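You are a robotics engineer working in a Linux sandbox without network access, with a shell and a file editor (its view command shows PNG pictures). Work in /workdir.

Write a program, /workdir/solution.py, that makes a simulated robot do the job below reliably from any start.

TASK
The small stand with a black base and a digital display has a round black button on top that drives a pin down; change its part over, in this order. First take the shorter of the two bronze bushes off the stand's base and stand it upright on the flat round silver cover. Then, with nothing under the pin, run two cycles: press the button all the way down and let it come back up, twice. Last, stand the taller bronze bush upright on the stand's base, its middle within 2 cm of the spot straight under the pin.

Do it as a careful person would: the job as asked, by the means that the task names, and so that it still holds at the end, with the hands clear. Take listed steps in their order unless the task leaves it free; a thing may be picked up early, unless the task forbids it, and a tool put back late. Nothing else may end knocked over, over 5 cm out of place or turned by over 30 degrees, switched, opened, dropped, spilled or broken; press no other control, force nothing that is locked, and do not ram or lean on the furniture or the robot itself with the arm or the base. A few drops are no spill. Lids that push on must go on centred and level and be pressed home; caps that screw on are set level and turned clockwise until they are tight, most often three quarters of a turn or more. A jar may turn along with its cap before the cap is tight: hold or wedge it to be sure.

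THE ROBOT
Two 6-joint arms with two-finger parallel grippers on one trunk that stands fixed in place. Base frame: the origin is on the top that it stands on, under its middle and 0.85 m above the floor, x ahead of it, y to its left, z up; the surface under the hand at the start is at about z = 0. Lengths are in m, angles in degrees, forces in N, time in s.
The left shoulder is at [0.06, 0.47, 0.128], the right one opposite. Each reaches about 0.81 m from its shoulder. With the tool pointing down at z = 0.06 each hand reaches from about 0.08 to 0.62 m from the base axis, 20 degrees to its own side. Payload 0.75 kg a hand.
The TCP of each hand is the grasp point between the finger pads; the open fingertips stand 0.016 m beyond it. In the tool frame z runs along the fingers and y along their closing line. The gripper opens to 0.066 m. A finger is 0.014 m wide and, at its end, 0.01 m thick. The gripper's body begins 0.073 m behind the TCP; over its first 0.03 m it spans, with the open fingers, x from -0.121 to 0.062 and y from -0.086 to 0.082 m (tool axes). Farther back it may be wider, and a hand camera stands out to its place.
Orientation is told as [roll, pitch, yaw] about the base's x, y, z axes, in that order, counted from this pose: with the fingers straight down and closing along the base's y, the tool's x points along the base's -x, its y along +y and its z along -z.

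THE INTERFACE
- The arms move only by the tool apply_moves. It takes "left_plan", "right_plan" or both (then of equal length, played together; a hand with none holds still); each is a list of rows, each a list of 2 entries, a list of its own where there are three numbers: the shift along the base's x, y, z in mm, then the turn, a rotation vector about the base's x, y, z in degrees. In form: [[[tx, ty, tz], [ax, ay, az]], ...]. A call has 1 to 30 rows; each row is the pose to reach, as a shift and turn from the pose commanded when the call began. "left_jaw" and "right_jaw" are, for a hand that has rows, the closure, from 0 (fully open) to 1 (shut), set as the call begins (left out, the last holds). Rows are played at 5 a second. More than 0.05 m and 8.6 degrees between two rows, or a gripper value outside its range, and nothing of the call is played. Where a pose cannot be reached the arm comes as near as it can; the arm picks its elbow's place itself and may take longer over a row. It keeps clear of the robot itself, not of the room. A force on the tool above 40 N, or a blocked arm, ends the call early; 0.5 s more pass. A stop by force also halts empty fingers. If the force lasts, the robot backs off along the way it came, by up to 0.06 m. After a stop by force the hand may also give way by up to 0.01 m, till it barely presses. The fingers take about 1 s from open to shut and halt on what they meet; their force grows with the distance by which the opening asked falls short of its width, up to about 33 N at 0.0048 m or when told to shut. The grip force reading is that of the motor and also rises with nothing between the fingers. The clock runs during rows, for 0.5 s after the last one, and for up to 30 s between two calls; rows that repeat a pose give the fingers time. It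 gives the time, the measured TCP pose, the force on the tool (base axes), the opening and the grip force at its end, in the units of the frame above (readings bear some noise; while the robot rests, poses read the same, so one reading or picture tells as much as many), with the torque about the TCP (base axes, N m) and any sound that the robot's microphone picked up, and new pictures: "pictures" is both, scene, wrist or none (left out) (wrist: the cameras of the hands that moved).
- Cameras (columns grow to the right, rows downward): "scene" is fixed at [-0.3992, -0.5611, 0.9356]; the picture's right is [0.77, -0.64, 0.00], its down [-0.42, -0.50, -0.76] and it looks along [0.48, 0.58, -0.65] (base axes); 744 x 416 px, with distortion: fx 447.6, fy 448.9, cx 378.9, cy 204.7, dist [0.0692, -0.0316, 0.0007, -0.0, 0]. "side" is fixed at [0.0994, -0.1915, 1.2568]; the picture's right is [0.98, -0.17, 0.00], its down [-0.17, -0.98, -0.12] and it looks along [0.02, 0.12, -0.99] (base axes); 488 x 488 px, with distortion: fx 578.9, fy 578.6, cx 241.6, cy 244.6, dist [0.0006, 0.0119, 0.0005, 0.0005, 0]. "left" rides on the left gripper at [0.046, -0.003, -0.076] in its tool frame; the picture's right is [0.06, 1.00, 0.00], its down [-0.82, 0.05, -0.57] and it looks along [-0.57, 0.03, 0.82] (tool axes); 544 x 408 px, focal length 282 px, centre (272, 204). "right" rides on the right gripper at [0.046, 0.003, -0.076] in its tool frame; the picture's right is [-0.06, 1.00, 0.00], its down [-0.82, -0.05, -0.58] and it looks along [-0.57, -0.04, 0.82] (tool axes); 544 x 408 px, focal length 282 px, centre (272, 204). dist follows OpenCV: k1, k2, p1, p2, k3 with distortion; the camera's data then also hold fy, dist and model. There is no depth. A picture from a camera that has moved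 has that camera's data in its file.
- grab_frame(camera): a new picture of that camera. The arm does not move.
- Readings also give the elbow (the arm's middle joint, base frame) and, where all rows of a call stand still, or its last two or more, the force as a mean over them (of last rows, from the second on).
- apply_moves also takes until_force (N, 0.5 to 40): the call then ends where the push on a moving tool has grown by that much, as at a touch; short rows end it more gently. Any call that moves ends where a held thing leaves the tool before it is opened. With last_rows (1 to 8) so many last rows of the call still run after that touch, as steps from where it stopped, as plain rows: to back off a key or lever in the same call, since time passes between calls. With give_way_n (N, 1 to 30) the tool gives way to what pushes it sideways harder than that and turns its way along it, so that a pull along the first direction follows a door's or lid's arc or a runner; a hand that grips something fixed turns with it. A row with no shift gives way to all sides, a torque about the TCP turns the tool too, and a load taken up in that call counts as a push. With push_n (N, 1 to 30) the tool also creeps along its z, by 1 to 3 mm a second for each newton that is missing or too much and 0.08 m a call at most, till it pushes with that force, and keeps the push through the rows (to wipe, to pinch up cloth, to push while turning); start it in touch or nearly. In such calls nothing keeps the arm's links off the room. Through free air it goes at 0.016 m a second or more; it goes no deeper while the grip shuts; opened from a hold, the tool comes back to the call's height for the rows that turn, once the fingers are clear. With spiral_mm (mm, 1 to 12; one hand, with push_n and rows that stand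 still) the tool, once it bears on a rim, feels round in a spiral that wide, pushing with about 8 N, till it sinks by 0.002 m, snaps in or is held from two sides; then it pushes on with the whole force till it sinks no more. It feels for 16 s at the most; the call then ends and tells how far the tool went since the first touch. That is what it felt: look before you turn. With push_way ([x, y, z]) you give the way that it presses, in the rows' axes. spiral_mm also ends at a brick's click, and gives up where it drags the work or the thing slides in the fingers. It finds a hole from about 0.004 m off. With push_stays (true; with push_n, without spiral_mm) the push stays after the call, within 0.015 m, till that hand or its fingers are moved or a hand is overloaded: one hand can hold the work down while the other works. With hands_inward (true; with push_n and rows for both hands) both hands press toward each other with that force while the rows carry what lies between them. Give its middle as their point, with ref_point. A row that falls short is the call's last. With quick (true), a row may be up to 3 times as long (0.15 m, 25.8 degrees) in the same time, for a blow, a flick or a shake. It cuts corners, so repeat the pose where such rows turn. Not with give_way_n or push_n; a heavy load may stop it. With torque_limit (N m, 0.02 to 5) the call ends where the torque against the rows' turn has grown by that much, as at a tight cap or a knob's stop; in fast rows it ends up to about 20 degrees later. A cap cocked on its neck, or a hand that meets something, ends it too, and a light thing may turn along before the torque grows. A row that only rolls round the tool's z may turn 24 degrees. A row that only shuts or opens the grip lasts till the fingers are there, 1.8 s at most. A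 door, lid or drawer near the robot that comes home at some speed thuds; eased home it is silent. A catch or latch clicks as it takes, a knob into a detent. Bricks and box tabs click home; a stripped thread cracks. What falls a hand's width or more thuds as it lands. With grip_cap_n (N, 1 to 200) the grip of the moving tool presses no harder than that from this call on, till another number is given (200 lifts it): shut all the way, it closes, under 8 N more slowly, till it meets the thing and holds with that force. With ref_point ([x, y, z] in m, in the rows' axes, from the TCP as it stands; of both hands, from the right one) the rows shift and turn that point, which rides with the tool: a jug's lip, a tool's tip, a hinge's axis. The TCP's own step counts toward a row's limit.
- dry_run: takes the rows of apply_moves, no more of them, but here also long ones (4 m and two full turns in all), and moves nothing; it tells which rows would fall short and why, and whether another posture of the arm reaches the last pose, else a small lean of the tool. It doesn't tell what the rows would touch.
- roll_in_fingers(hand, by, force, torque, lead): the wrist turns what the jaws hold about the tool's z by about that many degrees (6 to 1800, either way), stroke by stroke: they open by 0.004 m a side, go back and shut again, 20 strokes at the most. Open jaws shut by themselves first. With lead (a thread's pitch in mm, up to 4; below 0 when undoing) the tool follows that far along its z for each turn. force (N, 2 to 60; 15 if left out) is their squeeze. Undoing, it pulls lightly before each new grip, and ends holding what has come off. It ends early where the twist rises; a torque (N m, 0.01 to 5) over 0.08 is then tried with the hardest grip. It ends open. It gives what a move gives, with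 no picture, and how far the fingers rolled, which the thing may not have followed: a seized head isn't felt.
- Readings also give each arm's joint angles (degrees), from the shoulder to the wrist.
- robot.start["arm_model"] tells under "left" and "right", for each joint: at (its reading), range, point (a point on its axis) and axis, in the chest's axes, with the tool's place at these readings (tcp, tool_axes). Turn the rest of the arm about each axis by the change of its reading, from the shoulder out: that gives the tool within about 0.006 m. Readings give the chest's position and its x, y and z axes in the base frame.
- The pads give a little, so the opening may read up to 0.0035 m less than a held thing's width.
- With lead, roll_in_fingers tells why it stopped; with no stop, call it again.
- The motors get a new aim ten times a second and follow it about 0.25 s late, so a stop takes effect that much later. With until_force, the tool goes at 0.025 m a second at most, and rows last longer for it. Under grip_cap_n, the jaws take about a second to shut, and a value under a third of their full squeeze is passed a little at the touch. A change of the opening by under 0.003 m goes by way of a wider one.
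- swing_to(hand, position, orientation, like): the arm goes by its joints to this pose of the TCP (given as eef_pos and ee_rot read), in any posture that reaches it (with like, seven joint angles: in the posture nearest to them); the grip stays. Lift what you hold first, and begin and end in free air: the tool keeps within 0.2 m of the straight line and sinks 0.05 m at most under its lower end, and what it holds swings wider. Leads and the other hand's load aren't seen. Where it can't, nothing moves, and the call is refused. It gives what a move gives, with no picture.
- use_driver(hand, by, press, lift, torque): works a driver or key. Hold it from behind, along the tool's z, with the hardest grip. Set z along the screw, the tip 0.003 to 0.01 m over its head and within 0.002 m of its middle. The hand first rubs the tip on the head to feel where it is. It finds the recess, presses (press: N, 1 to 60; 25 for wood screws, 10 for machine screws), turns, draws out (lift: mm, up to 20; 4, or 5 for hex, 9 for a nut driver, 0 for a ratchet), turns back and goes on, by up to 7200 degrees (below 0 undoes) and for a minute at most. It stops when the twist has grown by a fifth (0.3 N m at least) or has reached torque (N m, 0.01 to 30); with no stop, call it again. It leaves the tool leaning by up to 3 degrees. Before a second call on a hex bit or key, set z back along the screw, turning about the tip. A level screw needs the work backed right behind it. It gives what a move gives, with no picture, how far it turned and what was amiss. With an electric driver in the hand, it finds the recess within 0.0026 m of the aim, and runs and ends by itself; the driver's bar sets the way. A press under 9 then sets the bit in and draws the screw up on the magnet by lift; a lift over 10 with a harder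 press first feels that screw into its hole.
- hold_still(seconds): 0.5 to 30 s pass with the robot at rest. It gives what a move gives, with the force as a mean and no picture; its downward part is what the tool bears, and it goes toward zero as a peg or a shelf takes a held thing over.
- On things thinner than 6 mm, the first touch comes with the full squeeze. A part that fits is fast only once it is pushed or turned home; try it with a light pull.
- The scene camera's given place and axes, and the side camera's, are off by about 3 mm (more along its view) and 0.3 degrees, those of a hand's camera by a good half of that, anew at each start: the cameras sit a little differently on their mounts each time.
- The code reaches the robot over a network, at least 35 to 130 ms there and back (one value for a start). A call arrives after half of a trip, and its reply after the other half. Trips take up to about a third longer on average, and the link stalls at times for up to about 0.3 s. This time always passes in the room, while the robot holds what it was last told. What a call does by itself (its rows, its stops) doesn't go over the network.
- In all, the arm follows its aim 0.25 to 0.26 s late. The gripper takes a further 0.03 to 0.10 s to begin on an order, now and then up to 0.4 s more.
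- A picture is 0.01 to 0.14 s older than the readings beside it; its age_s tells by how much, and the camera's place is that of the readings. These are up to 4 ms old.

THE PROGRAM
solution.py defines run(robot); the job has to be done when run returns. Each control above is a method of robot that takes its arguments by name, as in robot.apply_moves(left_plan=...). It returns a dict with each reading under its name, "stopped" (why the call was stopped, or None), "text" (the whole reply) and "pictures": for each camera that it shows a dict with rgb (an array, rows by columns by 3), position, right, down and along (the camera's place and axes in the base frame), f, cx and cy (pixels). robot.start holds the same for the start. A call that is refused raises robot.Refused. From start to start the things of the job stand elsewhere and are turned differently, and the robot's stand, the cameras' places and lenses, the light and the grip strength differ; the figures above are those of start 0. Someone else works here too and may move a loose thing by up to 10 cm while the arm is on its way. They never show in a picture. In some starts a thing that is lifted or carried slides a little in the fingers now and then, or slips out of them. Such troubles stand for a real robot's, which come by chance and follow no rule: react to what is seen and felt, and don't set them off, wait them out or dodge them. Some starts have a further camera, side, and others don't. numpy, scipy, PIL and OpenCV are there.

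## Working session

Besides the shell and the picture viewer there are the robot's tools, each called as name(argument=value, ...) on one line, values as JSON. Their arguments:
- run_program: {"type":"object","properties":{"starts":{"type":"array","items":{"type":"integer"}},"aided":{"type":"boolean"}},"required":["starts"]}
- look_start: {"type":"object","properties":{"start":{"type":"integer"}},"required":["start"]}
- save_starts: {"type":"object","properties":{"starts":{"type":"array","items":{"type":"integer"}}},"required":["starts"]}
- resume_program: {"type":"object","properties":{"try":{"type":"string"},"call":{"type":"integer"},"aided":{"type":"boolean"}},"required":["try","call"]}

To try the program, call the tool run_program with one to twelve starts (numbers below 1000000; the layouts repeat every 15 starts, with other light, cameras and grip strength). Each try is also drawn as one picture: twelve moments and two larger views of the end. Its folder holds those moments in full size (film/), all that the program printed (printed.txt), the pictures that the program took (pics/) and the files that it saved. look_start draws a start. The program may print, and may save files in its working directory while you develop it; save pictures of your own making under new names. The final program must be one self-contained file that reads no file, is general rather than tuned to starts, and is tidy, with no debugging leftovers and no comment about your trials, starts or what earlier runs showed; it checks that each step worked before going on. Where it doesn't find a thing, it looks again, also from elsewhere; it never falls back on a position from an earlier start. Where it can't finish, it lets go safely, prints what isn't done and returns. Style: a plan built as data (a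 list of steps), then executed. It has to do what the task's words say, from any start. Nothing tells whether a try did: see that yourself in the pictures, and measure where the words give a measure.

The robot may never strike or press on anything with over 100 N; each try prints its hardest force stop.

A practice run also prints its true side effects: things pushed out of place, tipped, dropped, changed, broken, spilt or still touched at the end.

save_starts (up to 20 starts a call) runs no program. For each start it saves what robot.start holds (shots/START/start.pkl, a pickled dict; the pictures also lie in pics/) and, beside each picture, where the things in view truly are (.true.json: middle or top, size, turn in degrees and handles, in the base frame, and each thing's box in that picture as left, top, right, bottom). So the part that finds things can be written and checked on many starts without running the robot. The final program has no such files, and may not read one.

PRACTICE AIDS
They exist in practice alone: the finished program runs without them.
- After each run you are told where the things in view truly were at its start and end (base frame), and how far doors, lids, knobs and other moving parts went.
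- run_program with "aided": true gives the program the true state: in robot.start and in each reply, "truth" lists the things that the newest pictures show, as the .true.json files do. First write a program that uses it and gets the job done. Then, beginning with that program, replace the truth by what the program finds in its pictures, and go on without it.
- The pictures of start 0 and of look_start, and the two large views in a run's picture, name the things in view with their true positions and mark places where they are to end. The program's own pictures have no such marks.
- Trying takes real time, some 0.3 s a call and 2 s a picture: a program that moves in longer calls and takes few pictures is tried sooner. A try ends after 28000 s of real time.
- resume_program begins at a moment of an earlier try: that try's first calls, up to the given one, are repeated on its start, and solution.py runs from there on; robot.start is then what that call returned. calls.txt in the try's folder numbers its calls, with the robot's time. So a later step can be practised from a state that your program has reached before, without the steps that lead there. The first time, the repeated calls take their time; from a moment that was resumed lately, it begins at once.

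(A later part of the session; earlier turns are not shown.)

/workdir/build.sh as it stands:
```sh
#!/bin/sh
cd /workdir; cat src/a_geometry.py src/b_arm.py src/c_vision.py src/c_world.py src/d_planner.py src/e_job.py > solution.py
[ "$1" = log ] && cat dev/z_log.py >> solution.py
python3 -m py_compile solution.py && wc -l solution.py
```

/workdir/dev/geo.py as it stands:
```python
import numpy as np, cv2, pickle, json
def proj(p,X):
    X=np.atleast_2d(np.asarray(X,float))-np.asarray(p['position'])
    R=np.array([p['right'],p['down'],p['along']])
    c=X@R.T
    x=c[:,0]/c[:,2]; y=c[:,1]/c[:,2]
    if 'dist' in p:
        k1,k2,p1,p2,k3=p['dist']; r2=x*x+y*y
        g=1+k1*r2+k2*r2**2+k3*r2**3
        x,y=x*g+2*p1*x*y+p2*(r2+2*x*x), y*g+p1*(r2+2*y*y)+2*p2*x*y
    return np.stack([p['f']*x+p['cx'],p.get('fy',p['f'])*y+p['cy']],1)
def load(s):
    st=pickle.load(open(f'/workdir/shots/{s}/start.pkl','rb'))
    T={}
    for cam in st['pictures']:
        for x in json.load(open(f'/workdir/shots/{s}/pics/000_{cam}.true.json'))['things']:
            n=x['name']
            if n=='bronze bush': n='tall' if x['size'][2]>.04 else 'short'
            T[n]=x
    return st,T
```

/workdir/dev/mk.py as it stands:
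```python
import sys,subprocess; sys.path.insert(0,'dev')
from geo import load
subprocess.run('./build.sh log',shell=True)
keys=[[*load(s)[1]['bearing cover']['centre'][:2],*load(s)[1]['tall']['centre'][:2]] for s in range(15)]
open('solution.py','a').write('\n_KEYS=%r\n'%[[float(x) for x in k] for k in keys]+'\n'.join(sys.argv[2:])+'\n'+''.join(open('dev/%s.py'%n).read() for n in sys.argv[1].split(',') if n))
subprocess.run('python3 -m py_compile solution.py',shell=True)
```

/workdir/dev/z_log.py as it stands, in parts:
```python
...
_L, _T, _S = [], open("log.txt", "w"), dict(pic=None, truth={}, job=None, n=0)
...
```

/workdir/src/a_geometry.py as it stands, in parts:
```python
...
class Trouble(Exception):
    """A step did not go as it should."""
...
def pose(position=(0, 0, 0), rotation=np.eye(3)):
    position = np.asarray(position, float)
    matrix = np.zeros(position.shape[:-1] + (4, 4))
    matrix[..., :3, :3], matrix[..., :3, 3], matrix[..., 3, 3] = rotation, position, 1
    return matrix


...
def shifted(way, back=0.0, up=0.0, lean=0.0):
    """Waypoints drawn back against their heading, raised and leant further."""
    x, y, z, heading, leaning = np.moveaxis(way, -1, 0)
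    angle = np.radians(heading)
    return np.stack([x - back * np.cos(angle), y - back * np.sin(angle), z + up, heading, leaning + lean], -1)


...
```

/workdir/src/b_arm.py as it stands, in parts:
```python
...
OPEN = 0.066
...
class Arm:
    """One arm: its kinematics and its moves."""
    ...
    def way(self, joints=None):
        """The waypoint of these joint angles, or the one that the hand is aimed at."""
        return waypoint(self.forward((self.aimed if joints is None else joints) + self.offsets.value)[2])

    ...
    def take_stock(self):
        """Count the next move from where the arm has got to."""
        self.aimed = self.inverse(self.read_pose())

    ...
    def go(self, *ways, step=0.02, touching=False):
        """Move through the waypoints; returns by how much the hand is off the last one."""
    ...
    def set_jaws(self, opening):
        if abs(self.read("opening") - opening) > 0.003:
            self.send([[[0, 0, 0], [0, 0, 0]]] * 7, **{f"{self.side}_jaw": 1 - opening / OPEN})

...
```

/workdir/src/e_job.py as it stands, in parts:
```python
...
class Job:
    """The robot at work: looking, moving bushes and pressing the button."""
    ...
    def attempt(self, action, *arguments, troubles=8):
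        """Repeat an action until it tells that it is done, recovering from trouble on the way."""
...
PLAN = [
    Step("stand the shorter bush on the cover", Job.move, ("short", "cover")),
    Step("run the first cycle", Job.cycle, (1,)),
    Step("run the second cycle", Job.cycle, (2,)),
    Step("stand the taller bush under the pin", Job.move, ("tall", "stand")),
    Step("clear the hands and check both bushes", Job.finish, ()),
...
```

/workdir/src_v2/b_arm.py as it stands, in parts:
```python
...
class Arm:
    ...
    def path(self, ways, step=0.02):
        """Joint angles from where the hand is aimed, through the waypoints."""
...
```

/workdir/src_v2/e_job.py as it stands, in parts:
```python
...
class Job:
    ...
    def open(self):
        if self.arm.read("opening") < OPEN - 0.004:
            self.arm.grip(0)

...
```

View /tmp/m.png

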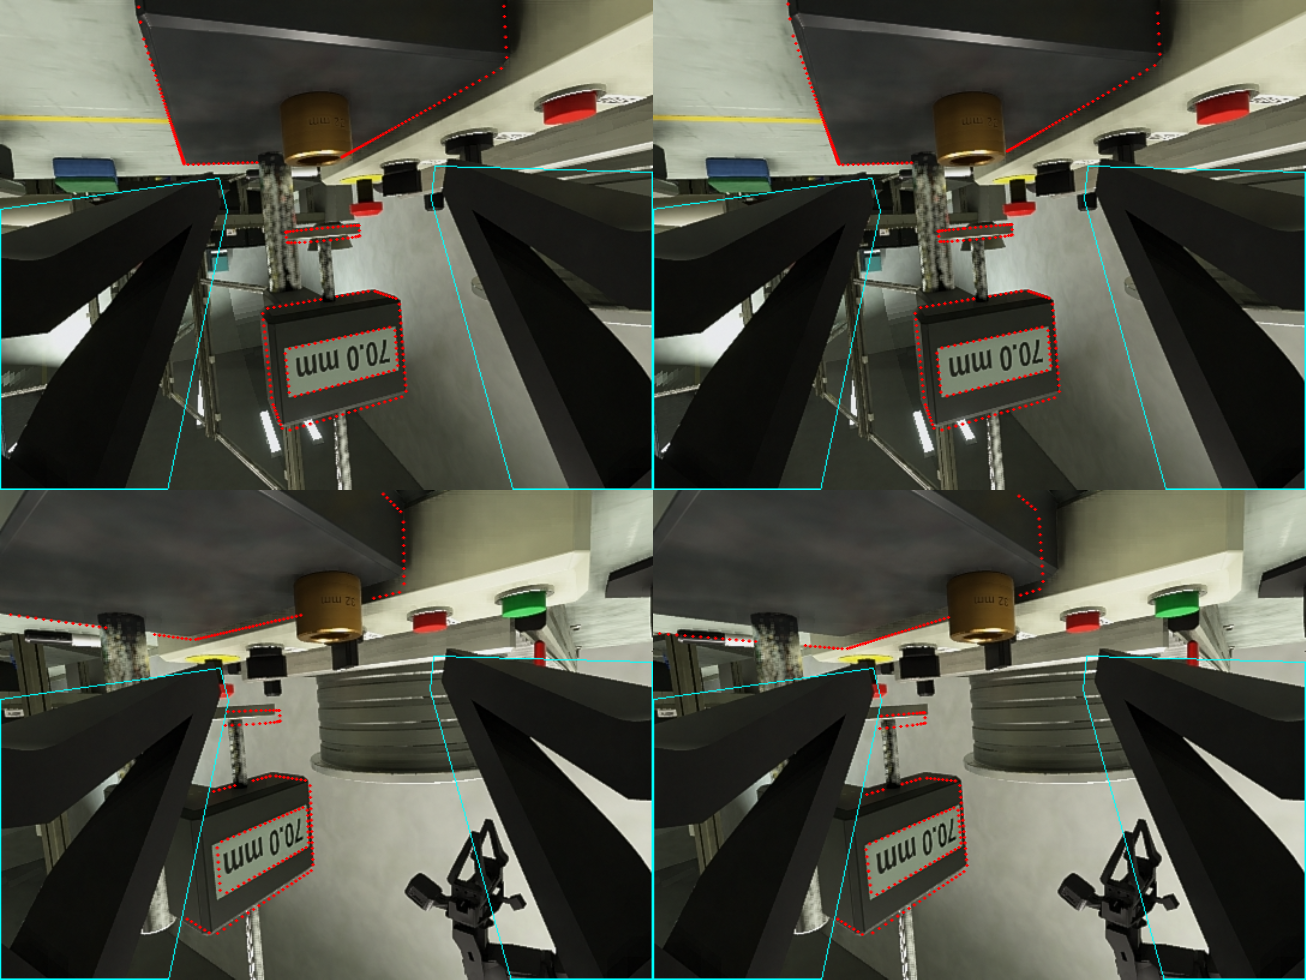

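```bash
cd /workdir; cat > dev/z_drop.py <<'EOF'

# ---- development harness: let a bush fall on the way, to try the recovery
def _layout(robot):
    t = _S["truth"]; key = np.r_[t["cover"][:2], t["tall"][:2]]
    return int(np.argmin([np.abs(key - k).sum() for k in _KEYS]))
_follow = Arm.follow
def _follow2(self, path):
    job, d = _S.get("job"), _S.get("drop")
    if d and job.load and job.load.name == d[0] and len(path) > 10 and job.aim is None:
        _S["drop"] = None
        _follow(self, path[:max(int(len(path) * d[1]), 1)]); self.take_stock()
        if d[2]:
            w = self.way(); w[4] -= d[2]; w[2] += .005; self.go(w)
        print("let fall at", self.pose()[:3, 3].round(3))
        self.set_jaws(OPEN); self.go(shifted(self.way(), 0, 0.05)); self.set_jaws(0)
        raise Trouble("harness: dropped")
    _follow(self, path)
Arm.follow = _follow2
def _run(robot):
    job = _S["job"] = Job(robot); d = _S["drop"] = _DROPS[_layout(robot)]
    if _SCENE: job.cameras.pop("side")
    for step in [PLAN[0], PLAN[3], PLAN[4]] if d[0] == "tall" else [PLAN[0]]:
        print(step.words, job.attempt(step.action, *step.arguments))
    job.attempt(Job.let_go)
EOF
python3 dev/mk.py z_drop "_SCENE=0" "_DROPS={1:('tall',.5,0),2:('short',.3,0),4:('tall',.2,50),7:('short',.3,50),10:('short',.2,65),8:('tall',.3,60)}"
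```

```text
1525 solution.py
```

run_program(starts=[1,2,4,7], aided=true)

```text
start 1: the program ran to its end; ended at 521 s after 289 calls; force stops 0; side effects: bush tipped; bush tipped; bush was dropped, not set down; picture: runs/021_start1/film.png
truly, at the start (base frame, m): bronze bush middle [0.33, -0.284, 0.061], turned -90.0 degrees; bearing cover middle [0.152, -0.283, 0.006], turned -146.0 degrees; gauge plunger middle [0.333, -0.284, 0.203], slid to -0.0 (shut 0.0, open 0.07); bronze bush middle [0.135, -0.099, 0.025], turned -42.0 degrees; gauge table top [0.333, -0.284, 0.045], turned 180.0 degrees; metal ring middle [0.39, 0.55, 0.135], turned -86.0 degrees; twenty-sixth bench conveyor roller middle [0.39, 0.461, 0.044], turned to 0.0 degrees (shut 0.0, open 360.0); twenty-fifth bench conveyor roller middle [0.39, 0.507, 0.044], turned to 0.0 degrees (shut 0.0, open 360.0); twenty-seventh bench conveyor roller middle [0.39, 0.415, 0.044], turned to 0.0 degrees (shut 0.0, open 360.0); twenty-fourth bench conveyor roller middle [0.39, 0.553, 0.044], turned to 0.0 degrees (shut 0.0, open 360.0); twenty-eighth bench conveyor roller middle [0.39, 0.37, 0.044], turned to 0.0 degrees (shut 0.0, open 360.0); metal ring middle [0.39, 0.225, 0.135], turned -100.0 degrees; twenty-third bench conveyor roller middle [0.39, 0.598, 0.044], turned to 0.0 degrees (shut 0.0, open 360.0); twenty-ninth bench conveyor roller middle [0.39, 0.324, 0.044], turned to -0.0 degrees (shut 0.0, open 360.0); height gauge middle [0.38, -0.284, 0.143], turned -90.0 degrees; twenty-second bench conveyor roller middle [0.39, 0.644, 0.044], turned to 0.0 degrees (shut 0.0, open 360.0)
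truly, at the end (base frame, m): bronze bush middle [0.238, -0.313, 0.019], turned -31.0 degrees; bearing cover middle [0.152, -0.283, 0.006], turned -146.0 degrees; gauge plunger middle [0.333, -0.284, 0.203], slid to -0.0 (shut 0.0, open 0.07); bronze bush middle [0.334, -0.284, 0.07], turned 146.0 degrees; gauge table top [0.333, -0.284, 0.045], turned 180.0 degrees; metal ring middle [0.39, 0.55, 0.135], turned -86.0 degrees; twenty-sixth bench conveyor roller middle [0.39, 0.461, 0.044], turned to 0.0 degrees (shut 0.0, open 360.0); twenty-fifth bench conveyor roller middle [0.39, 0.507, 0.044], turned to 0.0 degrees (shut 0.0, open 360.0); twenty-seventh bench conveyor roller middle [0.39, 0.415, 0.044], turned to 0.0 degrees (shut 0.0, open 360.0); twenty-fourth bench conveyor roller middle [0.39, 0.553, 0.044], turned to 0.0 degrees (shut 0.0, open 360.0); twenty-eighth bench conveyor roller middle [0.39, 0.37, 0.044], turned to 0.0 degrees (shut 0.0, open 360.0); metal ring middle [0.39, 0.225, 0.135], turned -100.0 degrees; twenty-third bench conveyor roller middle [0.39, 0.598, 0.044], turned to 0.0 degrees (shut 0.0, open 360.0); twenty-ninth bench conveyor roller middle [0.39, 0.324, 0.044], turned to -0.0 degrees (shut 0.0, open 360.0); twenty-second bench conveyor roller middle [0.39, 0.644, 0.044], turned to 0.0 degrees (shut 0.0, open 360.0); thirtieth bench conveyor roller middle [0.39, 0.278, 0.044], turned to -0.0 degrees (shut 0.0, open 360.0)
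truly, parts that move: gauge plunger slides from 0 (shut) to 70 (open) mm: -0 at the start, -0 to -0 on the way, -0 at the end; twenty-sixth bench conveyor roller turns from 0 (shut) to 360 (open) degrees: 0 at the start, 0 to 0 on the way, 0 at the end; twenty-fifth bench conveyor roller turns from 0 (shut) to 360 (open) degrees: 0 at the start, 0 to 0 on the way, 0 at the end; twenty-seventh bench conveyor roller turns from 0 (shut) to 360 (open) degrees: 0 at the start, 0 to 0 on the way, 0 at the end; twenty-fourth bench conveyor roller turns from 0 (shut) to 360 (open) degrees: 0 at the start, 0 to 0 on the way, 0 at the end; twenty-eighth bench conveyor roller turns from 0 (shut) to 360 (open) degrees: 0 at the start, 0 to 0 on the way, 0 at the end; twenty-third bench conveyor roller turns from 0 (shut) to 360 (open) degrees: 0 at the start, 0 to 0 on the way, 0 at the end; twenty-ninth bench conveyor roller turns from 0 (shut) to 360 (open) degrees: -0 at the start, -0 to -0 on the way, -0 at the end
Trouble: the right hand was stopped in row 1 (right hand): the held thing left the tool; the commanded pose is now the measured one
Trouble: there is no way to take the shorter bush
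Trouble: there is no way to take the shorter bush
Trouble: there is no way to take the shorter bush
Trouble: there is no way to take the shorter bush
Trouble: there is no way to take the shorter bush
Trouble: there is no way to take the shorter bush
Trouble: there is no way to take the shorter bush
stand the shorter bush on the cover False
let fall at [ 0.129 -0.208  0.085]
Trouble: harness: dropped
Trouble: the taller bush lies otherwise than planned
the taller bush slid in the fingers; gripping it anew
stand the taller bush under the pin True
Trouble: there is no way to take the shorter bush
Trouble: there is no way to take the shorter bush
Trouble: there is no way to take the shorter bush
Trouble: there is no way to take the shorter bush
Trouble: there is no way to take the shorter bush
Trouble: there is no way to take the shorter bush
Trouble: there is no way to take the shorter bush
Trouble: there is no way to take the shorter bush
clear the hands and check both bushes False

start 2: the program ran to its end; ended at 113 s after 55 calls; force stops 0; side effects: bush tipped; bush was dropped, not set down; picture: runs/021_start2/film.png
truly, at the start (base frame, m): bronze bush middle [0.368, -0.14, 0.061], turned -90.0 degrees; bearing cover middle [0.093, -0.244, 0.006], turned 179.0 degrees; gauge plunger middle [0.371, -0.14, 0.203], slid to -0.0 (shut 0.0, open 0.07); bronze bush middle [0.173, -0.089, 0.025], turned 82.0 degrees; gauge table top [0.371, -0.14, 0.045], turned 180.0 degrees; metal ring middle [0.39, 0.325, 0.135], turned -100.0 degrees; metal ring middle [0.39, 0.65, 0.135], turned -86.0 degrees; twenty-eighth bench conveyor roller middle [0.39, 0.47, 0.044], turned to 0.0 degrees (shut 0.0, open 360.0); twenty-ninth bench conveyor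 roller middle [0.39, 0.424, 0.044], turned to -0.0 degrees (shut 0.0, open 360.0); twenty-seventh bench conveyor roller middle [0.39, 0.515, 0.044], turned to 0.0 degrees (shut 0.0, open 360.0); thirtieth bench conveyor roller middle [0.39, 0.378, 0.044], turned to -0.0 degrees (shut 0.0, open 360.0); twenty-sixth bench conveyor roller middle [0.39, 0.561, 0.044], turned to 0.0 degrees (shut 0.0, open 360.0); bench scale middle [0.41, -0.535, 0.03], turned -90.0 degrees; tare button middle [0.245, -0.61, 0.042], slid to -0.0 (shut 0.0, open 0.002); thirty-first bench conveyor roller middle [0.39, 0.332, 0.044], turned to -0.0 degrees (shut 0.0, open 360.0); twenty-fifth bench conveyor roller middle [0.39, 0.607, 0.044], turned to 0.0 degrees (shut 0.0, open 360.0)
truly, at the end (base frame, m): bronze bush middle [0.174, -0.144, 0.019], turned -163.0 degrees; bearing cover middle [0.093, -0.244, 0.006], turned 179.0 degrees; gauge plunger middle [0.371, -0.14, 0.203], slid to -0.0 (shut 0.0, open 0.07); bronze bush middle [0.173, -0.089, 0.025], turned 82.0 degrees; gauge table top [0.371, -0.14, 0.045], turned 180.0 degrees; metal ring middle [0.39, 0.325, 0.135], turned -100.0 degrees; metal ring middle [0.39, 0.65, 0.135], turned -86.0 degrees; twenty-eighth bench conveyor roller middle [0.39, 0.47, 0.044], turned to 0.0 degrees (shut 0.0, open 360.0); twenty-ninth bench conveyor roller middle [0.39, 0.424, 0.044], turned to -0.0 degrees (shut 0.0, open 360.0); twenty-seventh bench conveyor roller middle [0.39, 0.515, 0.044], turned to 0.0 degrees (shut 0.0, open 360.0); thirtieth bench conveyor roller middle [0.39, 0.378, 0.044], turned to -0.0 degrees (shut 0.0, open 360.0); twenty-sixth bench conveyor roller middle [0.39, 0.561, 0.044], turned to 0.0 degrees (shut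 0.0, open 360.0); thirty-first bench conveyor roller middle [0.39, 0.332, 0.044], turned to -0.0 degrees (shut 0.0, open 360.0); twenty-fifth bench conveyor roller middle [0.39, 0.607, 0.044], turned to 0.0 degrees (shut 0.0, open 360.0); thirty-second bench conveyor roller middle [0.39, 0.287, 0.044], turned to -0.0 degrees (shut 0.0, open 360.0); twenty-fourth bench conveyor roller middle [0.39, 0.653, 0.044], turned to 0.0 degrees (shut 0.0, open 360.0)
truly, parts that move: gauge plunger slides from 0 (shut) to 70 (open) mm: -0 at the start, -0 to -0 on the way, -0 at the end; twenty-eighth bench conveyor roller turns from 0 (shut) to 360 (open) degrees: 0 at the start, 0 to 0 on the way, 0 at the end; twenty-ninth bench conveyor roller turns from 0 (shut) to 360 (open) degrees: -0 at the start, -0 to -0 on the way, -0 at the end; twenty-seventh bench conveyor roller turns from 0 (shut) to 360 (open) degrees: 0 at the start, 0 to 0 on the way, 0 at the end; thirtieth bench conveyor roller turns from 0 (shut) to 360 (open) degrees: -0 at the start, -0 to -0 on the way, -0 at the end; twenty-sixth bench conveyor roller turns from 0 (shut) to 360 (open) degrees: 0 at the start, 0 to 0 on the way, 0 at the end; tare button slides from 0 (shut) to 2 (open) mm: -0 at the start, -0 to -0 on the way, -0 at the end; thirty-first bench conveyor roller turns from 0 (shut) to 360 (open) degrees: -0 at the start, -0 to -0 on the way, -0 at the end
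let fall at [ 0.18  -0.176  0.092]
Trouble: harness: dropped
Trouble: there is no way to take the shorter bush
Trouble: there is no way to take the shorter bush
Trouble: there is no way to take the shorter bush
Trouble: there is no way to take the shorter bush
Trouble: there is no way to take the shorter bush
Trouble: there is no way to take the shorter bush
Trouble: there is no way to take the shorter bush
stand the shorter bush on the cover False

start 4: the program ran to its end; ended at 513 s after 522 calls; force stops 0; side effects: bush tipped; bush was dropped, not set down; picture: runs/021_start4/film.png
truly, at the start (base frame, m): bronze bush middle [0.33, -0.115, 0.061], turned -90.0 degrees; bearing cover middle [0.162, -0.206, 0.006], turned 169.0 degrees; gauge plunger middle [0.333, -0.115, 0.203], slid to -0.0 (shut 0.0, open 0.07); bronze bush middle [0.091, -0.074, 0.025], turned -2.0 degrees; gauge table top [0.333, -0.115, 0.045], turned 180.0 degrees; metal ring middle [0.39, 0.425, 0.135], turned -100.0 degrees; thirtieth bench conveyor roller middle [0.39, 0.478, 0.044], turned to -0.0 degrees (shut 0.0, open 360.0); thirty-first bench conveyor roller middle [0.39, 0.432, 0.044], turned to -0.0 degrees (shut 0.0, open 360.0); twenty-ninth bench conveyor roller middle [0.39, 0.524, 0.044], turned to -0.0 degrees (shut 0.0, open 360.0); bench scale middle [0.372, -0.51, 0.03], turned -90.0 degrees; thirty-second bench conveyor roller middle [0.39, 0.387, 0.044], turned to -0.0 degrees (shut 0.0, open 360.0); twenty-eighth bench conveyor roller middle [0.39, 0.57, 0.044], turned to 0.0 degrees (shut 0.0, open 360.0); tare button middle [0.207, -0.585, 0.042], slid to -0.0 (shut 0.0, open 0.002); thirty-third bench conveyor roller middle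 [0.39, 0.341, 0.044], turned to -0.0 degrees (shut 0.0, open 360.0); twenty-seventh bench conveyor roller middle [0.39, 0.615, 0.044], turned to 0.0 degrees (shut 0.0, open 360.0); thirty-fourth bench conveyor roller middle [0.39, 0.295, 0.044], turned to 0.0 degrees (shut 0.0, open 360.0)
truly, at the end (base frame, m): bronze bush middle [0.165, -0.208, 0.028], turned -90.0 degrees; bearing cover middle [0.163, -0.207, 0.006], turned 168.0 degrees; gauge plunger middle [0.333, -0.115, 0.203], slid to -0.0 (shut 0.0, open 0.07); bronze bush middle [0.026, -0.093, 0.019], turned 139.0 degrees; gauge table top [0.333, -0.115, 0.045], turned 180.0 degrees; metal ring middle [0.39, 0.425, 0.135], turned -100.0 degrees; thirtieth bench conveyor roller middle [0.39, 0.478, 0.044], turned to -0.0 degrees (shut 0.0, open 360.0); thirty-first bench conveyor roller middle [0.39, 0.432, 0.044], turned to -0.0 degrees (shut 0.0, open 360.0); twenty-ninth bench conveyor roller middle [0.39, 0.524, 0.044], turned to -0.0 degrees (shut 0.0, open 360.0); thirty-second bench conveyor roller middle [0.39, 0.387, 0.044], turned to -0.0 degrees (shut 0.0, open 360.0); twenty-eighth bench conveyor roller middle [0.39, 0.57, 0.044], turned to 0.0 degrees (shut 0.0, open 360.0); thirty-third bench conveyor roller middle [0.39, 0.341, 0.044], turned to -0.0 degrees (shut 0.0, open 360.0); twenty-seventh bench conveyor roller middle [0.39, 0.615, 0.044], turned to 0.0 degrees (shut 0.0, open 360.0); thirty-fourth bench conveyor roller middle [0.39, 0.295, 0.044], turned to 0.0 degrees (shut 0.0, open 360.0); metal ring middle [0.39, 0.75, 0.135], turned -86.0 degrees; twenty-sixth bench conveyor roller middle [0.39, 0.661, 0.044], turned to 0.0 degrees (shut 0.0, open 360.0)
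truly, parts that move: gauge plunger slides from 0 (shut) to 70 (open) mm: -0 at the start, -0 to -0 on the way, -0 at the end; thirtieth bench conveyor roller turns from 0 (shut) to 360 (open) degrees: -0 at the start, -0 to -0 on the way, -0 at the end; thirty-first bench conveyor roller turns from 0 (shut) to 360 (open) degrees: -0 at the start, -0 to -0 on the way, -0 at the end; twenty-ninth bench conveyor roller turns from 0 (shut) to 360 (open) degrees: -0 at the start, -0 to -0 on the way, -0 at the end; thirty-second bench conveyor roller turns from 0 (shut) to 360 (open) degrees: -0 at the start, -0 to -0 on the way, -0 at the end; twenty-eighth bench conveyor roller turns from 0 (shut) to 360 (open) degrees: 0 at the start, 0 to 0 on the way, 0 at the end; tare button slides from 0 (shut) to 2 (open) mm: -0 at the start, -0 to -0 on the way, -0 at the end; thirty-third bench conveyor roller turns from 0 (shut) to 360 (open) degrees: -0 at the start, -0 to -0 on the way, -0 at the end
stand the shorter bush on the cover True
let fall at [ 0.074 -0.161  0.077]
Trouble: harness: dropped
Trouble: there is no way to take the taller bush
Trouble: there is no way to take the taller bush
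Trouble: there is no way to take the taller bush
Trouble: there is no way to take the taller bush
Trouble: there is no way to take the taller bush
Trouble: there is no way to take the taller bush
Trouble: there is no way to take the taller bush
stand the taller bush under the pin False
Trouble: there is no way to take the taller bush
Trouble: there is no way to take the taller bush
Trouble: there is no way to take the taller bush
Trouble: there is no way to take the taller bush
Trouble: there is no way to take the taller bush
Trouble: there is no way to take the taller bush
Trouble: there is no way to take the taller bush
Trouble: there is no way to take the taller bush
clear the hands and check both bushes False

start 7: the program ran to its end; ended at 249 s after 100 calls; force stops 0; side effects: none; picture: runs/021_start7/film.png
truly, at the start (base frame, m): bronze bush middle [0.33, -0.05, 0.061], turned -90.0 degrees; bearing cover middle [0.093, -0.175, 0.006], turned -161.0 degrees; gauge plunger middle [0.333, -0.05, 0.203], slid to -0.0 (shut 0.0, open 0.07); bronze bush middle [0.117, 0.087, 0.025], turned 23.0 degrees; gauge table top [0.333, -0.05, 0.045], turned 180.0 degrees; metal ring middle [0.39, 0.475, 0.135], turned -100.0 degrees; thirty-first bench conveyor roller middle [0.39, 0.482, 0.044], turned to -0.0 degrees (shut 0.0, open 360.0); thirty-second bench conveyor roller middle [0.39, 0.437, 0.044], turned to -0.0 degrees (shut 0.0, open 360.0); thirtieth bench conveyor roller middle [0.39, 0.528, 0.044], turned to -0.0 degrees (shut 0.0, open 360.0); bench scale middle [0.372, -0.445, 0.03], turned -90.0 degrees; tare button middle [0.207, -0.52, 0.042], slid to -0.0 (shut 0.0, open 0.002); thirty-third bench conveyor roller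 middle [0.39, 0.391, 0.044], turned to -0.0 degrees (shut 0.0, open 360.0); twenty-ninth bench conveyor roller middle [0.39, 0.574, 0.044], turned to -0.0 degrees (shut 0.0, open 360.0); thirty-fourth bench conveyor roller middle [0.39, 0.345, 0.044], turned to 0.0 degrees (shut 0.0, open 360.0); twenty-eighth bench conveyor roller middle [0.39, 0.62, 0.044], turned to 0.0 degrees (shut 0.0, open 360.0); track direction switch middle [0.335, 0.237, 0.073], turned to 0.0 degrees (shut 0.0, open 70.0)
truly, at the end (base frame, m): bronze bush middle [0.096, -0.174, 0.028], turned -5.0 degrees; bearing cover middle [0.093, -0.175, 0.006], turned -161.0 degrees; gauge plunger middle [0.333, -0.05, 0.203], slid to -0.0 (shut 0.0, open 0.07); bronze bush middle [0.117, 0.087, 0.025], turned 23.0 degrees; gauge table top [0.333, -0.05, 0.045], turned -180.0 degrees; metal ring middle [0.39, 0.475, 0.135], turned -100.0 degrees; thirty-first bench conveyor roller middle [0.39, 0.482, 0.044], turned to -0.0 degrees (shut 0.0, open 360.0); thirty-second bench conveyor roller middle [0.39, 0.437, 0.044], turned to -0.0 degrees (shut 0.0, open 360.0); thirtieth bench conveyor roller middle [0.39, 0.528, 0.044], turned to -0.0 degrees (shut 0.0, open 360.0); thirty-third bench conveyor roller middle [0.39, 0.391, 0.044], turned to -0.0 degrees (shut 0.0, open 360.0); twenty-ninth bench conveyor roller middle [0.39, 0.574, 0.044], turned to -0.0 degrees (shut 0.0, open 360.0); thirty-fourth bench conveyor roller middle [0.39, 0.345, 0.044], turned to 0.0 degrees (shut 0.0, open 360.0); twenty-eighth bench conveyor roller middle [0.39, 0.62, 0.044], turned to 0.0 degrees (shut 0.0, open 360.0); track direction switch middle [0.335, 0.237, 0.073], turned to 0.0 degrees (shut 0.0,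 open 70.0); track stop button middle [0.265, 0.237, 0.067], slid to -0.0 (shut 0.0, open 0.004); twenty-seventh bench conveyor roller middle [0.39, 0.665, 0.044], turned to 0.0 degrees (shut 0.0, open 360.0)
truly, parts that move: gauge plunger slides from 0 (shut) to 70 (open) mm: -0 at the start, -0 to -0 on the way, -0 at the end; thirty-first bench conveyor roller turns from 0 (shut) to 360 (open) degrees: -0 at the start, -0 to -0 on the way, -0 at the end; thirty-second bench conveyor roller turns from 0 (shut) to 360 (open) degrees: -0 at the start, -0 to -0 on the way, -0 at the end; thirtieth bench conveyor roller turns from 0 (shut) to 360 (open) degrees: -0 at the start, -0 to -0 on the way, -0 at the end; tare button slides from 0 (shut) to 2 (open) mm: -0 at the start, -0 to -0 on the way, -0 at the end; thirty-third bench conveyor roller turns from 0 (shut) to 360 (open) degrees: -0 at the start, -0 to -0 on the way, -0 at the end; twenty-ninth bench conveyor roller turns from 0 (shut) to 360 (open) degrees: -0 at the start, -0 to -0 on the way, -0 at the end; thirty-fourth bench conveyor roller turns from 0 (shut) to 360 (open) degrees: 0 at the start, 0 to 0 on the way, 0 at the end
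Trouble: the shorter bush lies otherwise than planned
let fall at [ 0.3   -0.194  0.138]
Trouble: harness: dropped
Trouble: the right arm finds no way back
stand the shorter bush on the cover True
```

```bash
cd /workdir; python3 dev/sum.py 021 e | grep -v "no way to take" | cut -c1-260; python3 - <<'EOF'
import pickle,numpy as np,glob
from scipy.spatial.transform import Rotation as R
for r in ('021_start1','021_start2','021_start4'):
    L=pickle.load(open(f'runs/{r}/log.pkl','rb'))['log']; e=L[-1]
    print(r,{k:(v[:3,3].round(3).tolist(),v[:3,2].round(2).tolist()) for k,v in e['places'].items() if k in('short','tall')})
EOF
grep -c " dry" runs/021_start*/log.txt
```

```text
021_start1 
  PICK short right r0.79 h0. l63. [3:st.88 sh.90(-1,0,0)] [4:sh.80(-2,1,0)] [5:sh.85(-2,1,0)] [6:sh.86(-3,1,0)] NOGO NOGO NOGO NOGO 
  RECOVER <run_path>.Trouble: the right hand was stopped in row 1 (right hand): the held thi 
  PICK tall right r1.00 h30. l63. [25:ta.89(0,2,0)] [26:ta.90(-0,2,0)] [27:ta.86(-1,2,0)] [28:ta.78(-1,2,-0)] 
  RECOVER <run_path>.Trouble: harness: dropped 
  PICK tall right r0.55 h-70.131 l-35. [33:ta.82(0,3,0)] [34:ta.89(0,3,0)] [35:ta.90(0,3,0)] [36:ta.89(-0,5,1)] SLID3.5 
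  PUT None h-50. l55. [39:ta.87(-1,2,-0) st.80] [40:ta.88(-1,1,1)] [41:ta.89(-2,1,2)] lowe0.8 [42:st.85 ta.89(-2,1,0)] 
  PICK tall right r1.00 h-10. l63. [45:st.87 ta.90(-0,1,0)] [46:ta.80(-4,-0,0)] 
  RECOVER <run_path>.Trouble: the taller bush lies otherwise than planned 
  PICK tall right r0.59 h-80. l55. [49:st.69 ta.78(0,-2,0)] [50:ta.88(-0,-2,0)] [51:ta.89(-1,-1,0)] [52:ta.87(-0,-1,0)] SLID9.1 lowe-0.1 [53:ta.83(-1,-2,0)] [54:ta.88(-0,-1,-0)] 
  PUT None h-40. l55. [57:ta.84(0,1,-0) st.75] [58:ta.89(-2,1,1)] [59:ta.87(-1,1,1)] lowe0.5 [60:st.89 ta.92(-1,1,0)] 
  PICK tall right r1.00 h0. l63. [63:st.85 ta.87(0,-0,0)] [64:ta.81(-1,-0,0)] [65:ta.83(-0,0,0)] [66:ta.77(-1,0,-0)] 
  PUT stand h0. l63. [69:ta.86(-1,0,0) st.88] [70:ta.78(-1,0,-0) st.82] [71:ta.79(-1,1,0)] lowe-0.0 [72:st.90 ta.90(0,-0,0)] 
021_start2 
  PICK short right r0.79 h0. l63. [3:st.87 sh.90(-3,-2,0)] [4:sh.79(-4,-3,0)] [5:sh.86(-5,-2,0)] [6:sh.81(-6,-3,-0)] 
  RECOVER <run_path>.Trouble: harness: dropped 
021_start4 
  PICK short right r0.79 h0. l63. [3:st.82 sh.87(3,-2,0)] [4:sh.77(1,-2,0)] [5:sh.84(1,-2,0)] [6:sh.81(1,-3,-0)] 
  PUT cover h0. l63. [9:sh.88(1,-3,1) st.54 co.96(1,-3,0)] [10:sh.88(1,-3,0) co.95(0,-3,0)] [11:sh.88(1,-2,-0)] lowe-0.0 [12:st.68 sh.82(0,-4,0) co.96(-1,-4,0)] 
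  PICK tall right r1.00 h60. l63. [15:ta.86(2,-0,0)] [16:ta.89(1,-1,0)] [17:ta.87(1,-1,0)] [18:ta.81(1,-1,0)] 
  RECOVER <run_path>.Trouble: harness: dropped NOGO NOGO NOGO NOGO NOGO NOGO NOGO NOGO NOGO NOGO NOGO NOGO NOGO NOGO NOGO NOGO NOGO NOGO NOGO NOGO NOGO NOGO NOGO NOGO NOGO NOGO NOGO NOGO NOGO NOGO NOGO NOGO NOGO NOGO NOGO NOGO NOGO NOGO NOGO NOGO NOGO NOGO NOG
021_start7 
  PICK short right r0.79 h0. l63. [3:st.84 sh.90(0,-1,0)] [4:sh.79(-2,2,0)] 
  RECOVER <run_path>.Trouble: the shorter bush lies otherwise than planned 
  PICK short right r0.69 h70. l55. [7:st.85 sh.89(1,-1,0)] [8:sh.81(0,-2,0)] [9:sh.79(1,-2,0)] [10:sh.76(1,-2,0)] 
  RECOVER <run_path>.Trouble: harness: dropped 
  RECOVER <run_path>.Trouble: the right arm finds no way back 
  PICK short right r0.50 h-90. l10. [17:sh.82(0,-1,0)] [18:sh.82(1,-1,0)] [19:sh.84(1,-0,0)] [20:sh.82(-0,-0,-0)] 
  PUT cover h0. l10. [23:sh.71(4,-10,-4) co.88(4,-6,0)] [24:sh.71(4,-6,1) co.96(4,-6,0)] [25:sh.72(3,-6,2)] lowe0.9 [26:st.62 sh.87(2,-6,0) co.97(3,-6,0)]
021_start1 {'short': ([0.239, -0.314, 0.02], [0.44, 0.9, 0.0]), 'tall': ([0.334, -0.284, 0.07], [0.0, 0.0, 1.0])}
021_start2 {'tall': ([0.171, -0.089, 0.025], [0.0, 0.0, 1.0]), 'short': ([0.603, 0.121, 0.02], [-0.85, 0.52, 0.0])}
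021_start4 {'short': ([0.164, -0.211, 0.028], [0.0, 0.0, 1.0]), 'tall': ([0.022, -0.094, 0.02], [0.68, 0.74, 0.0])}
runs/021_start1/log.txt:4
runs/021_start2/log.txt:0
runs/021_start4/log.txt:384
runs/021_start7/log.txt:0
```

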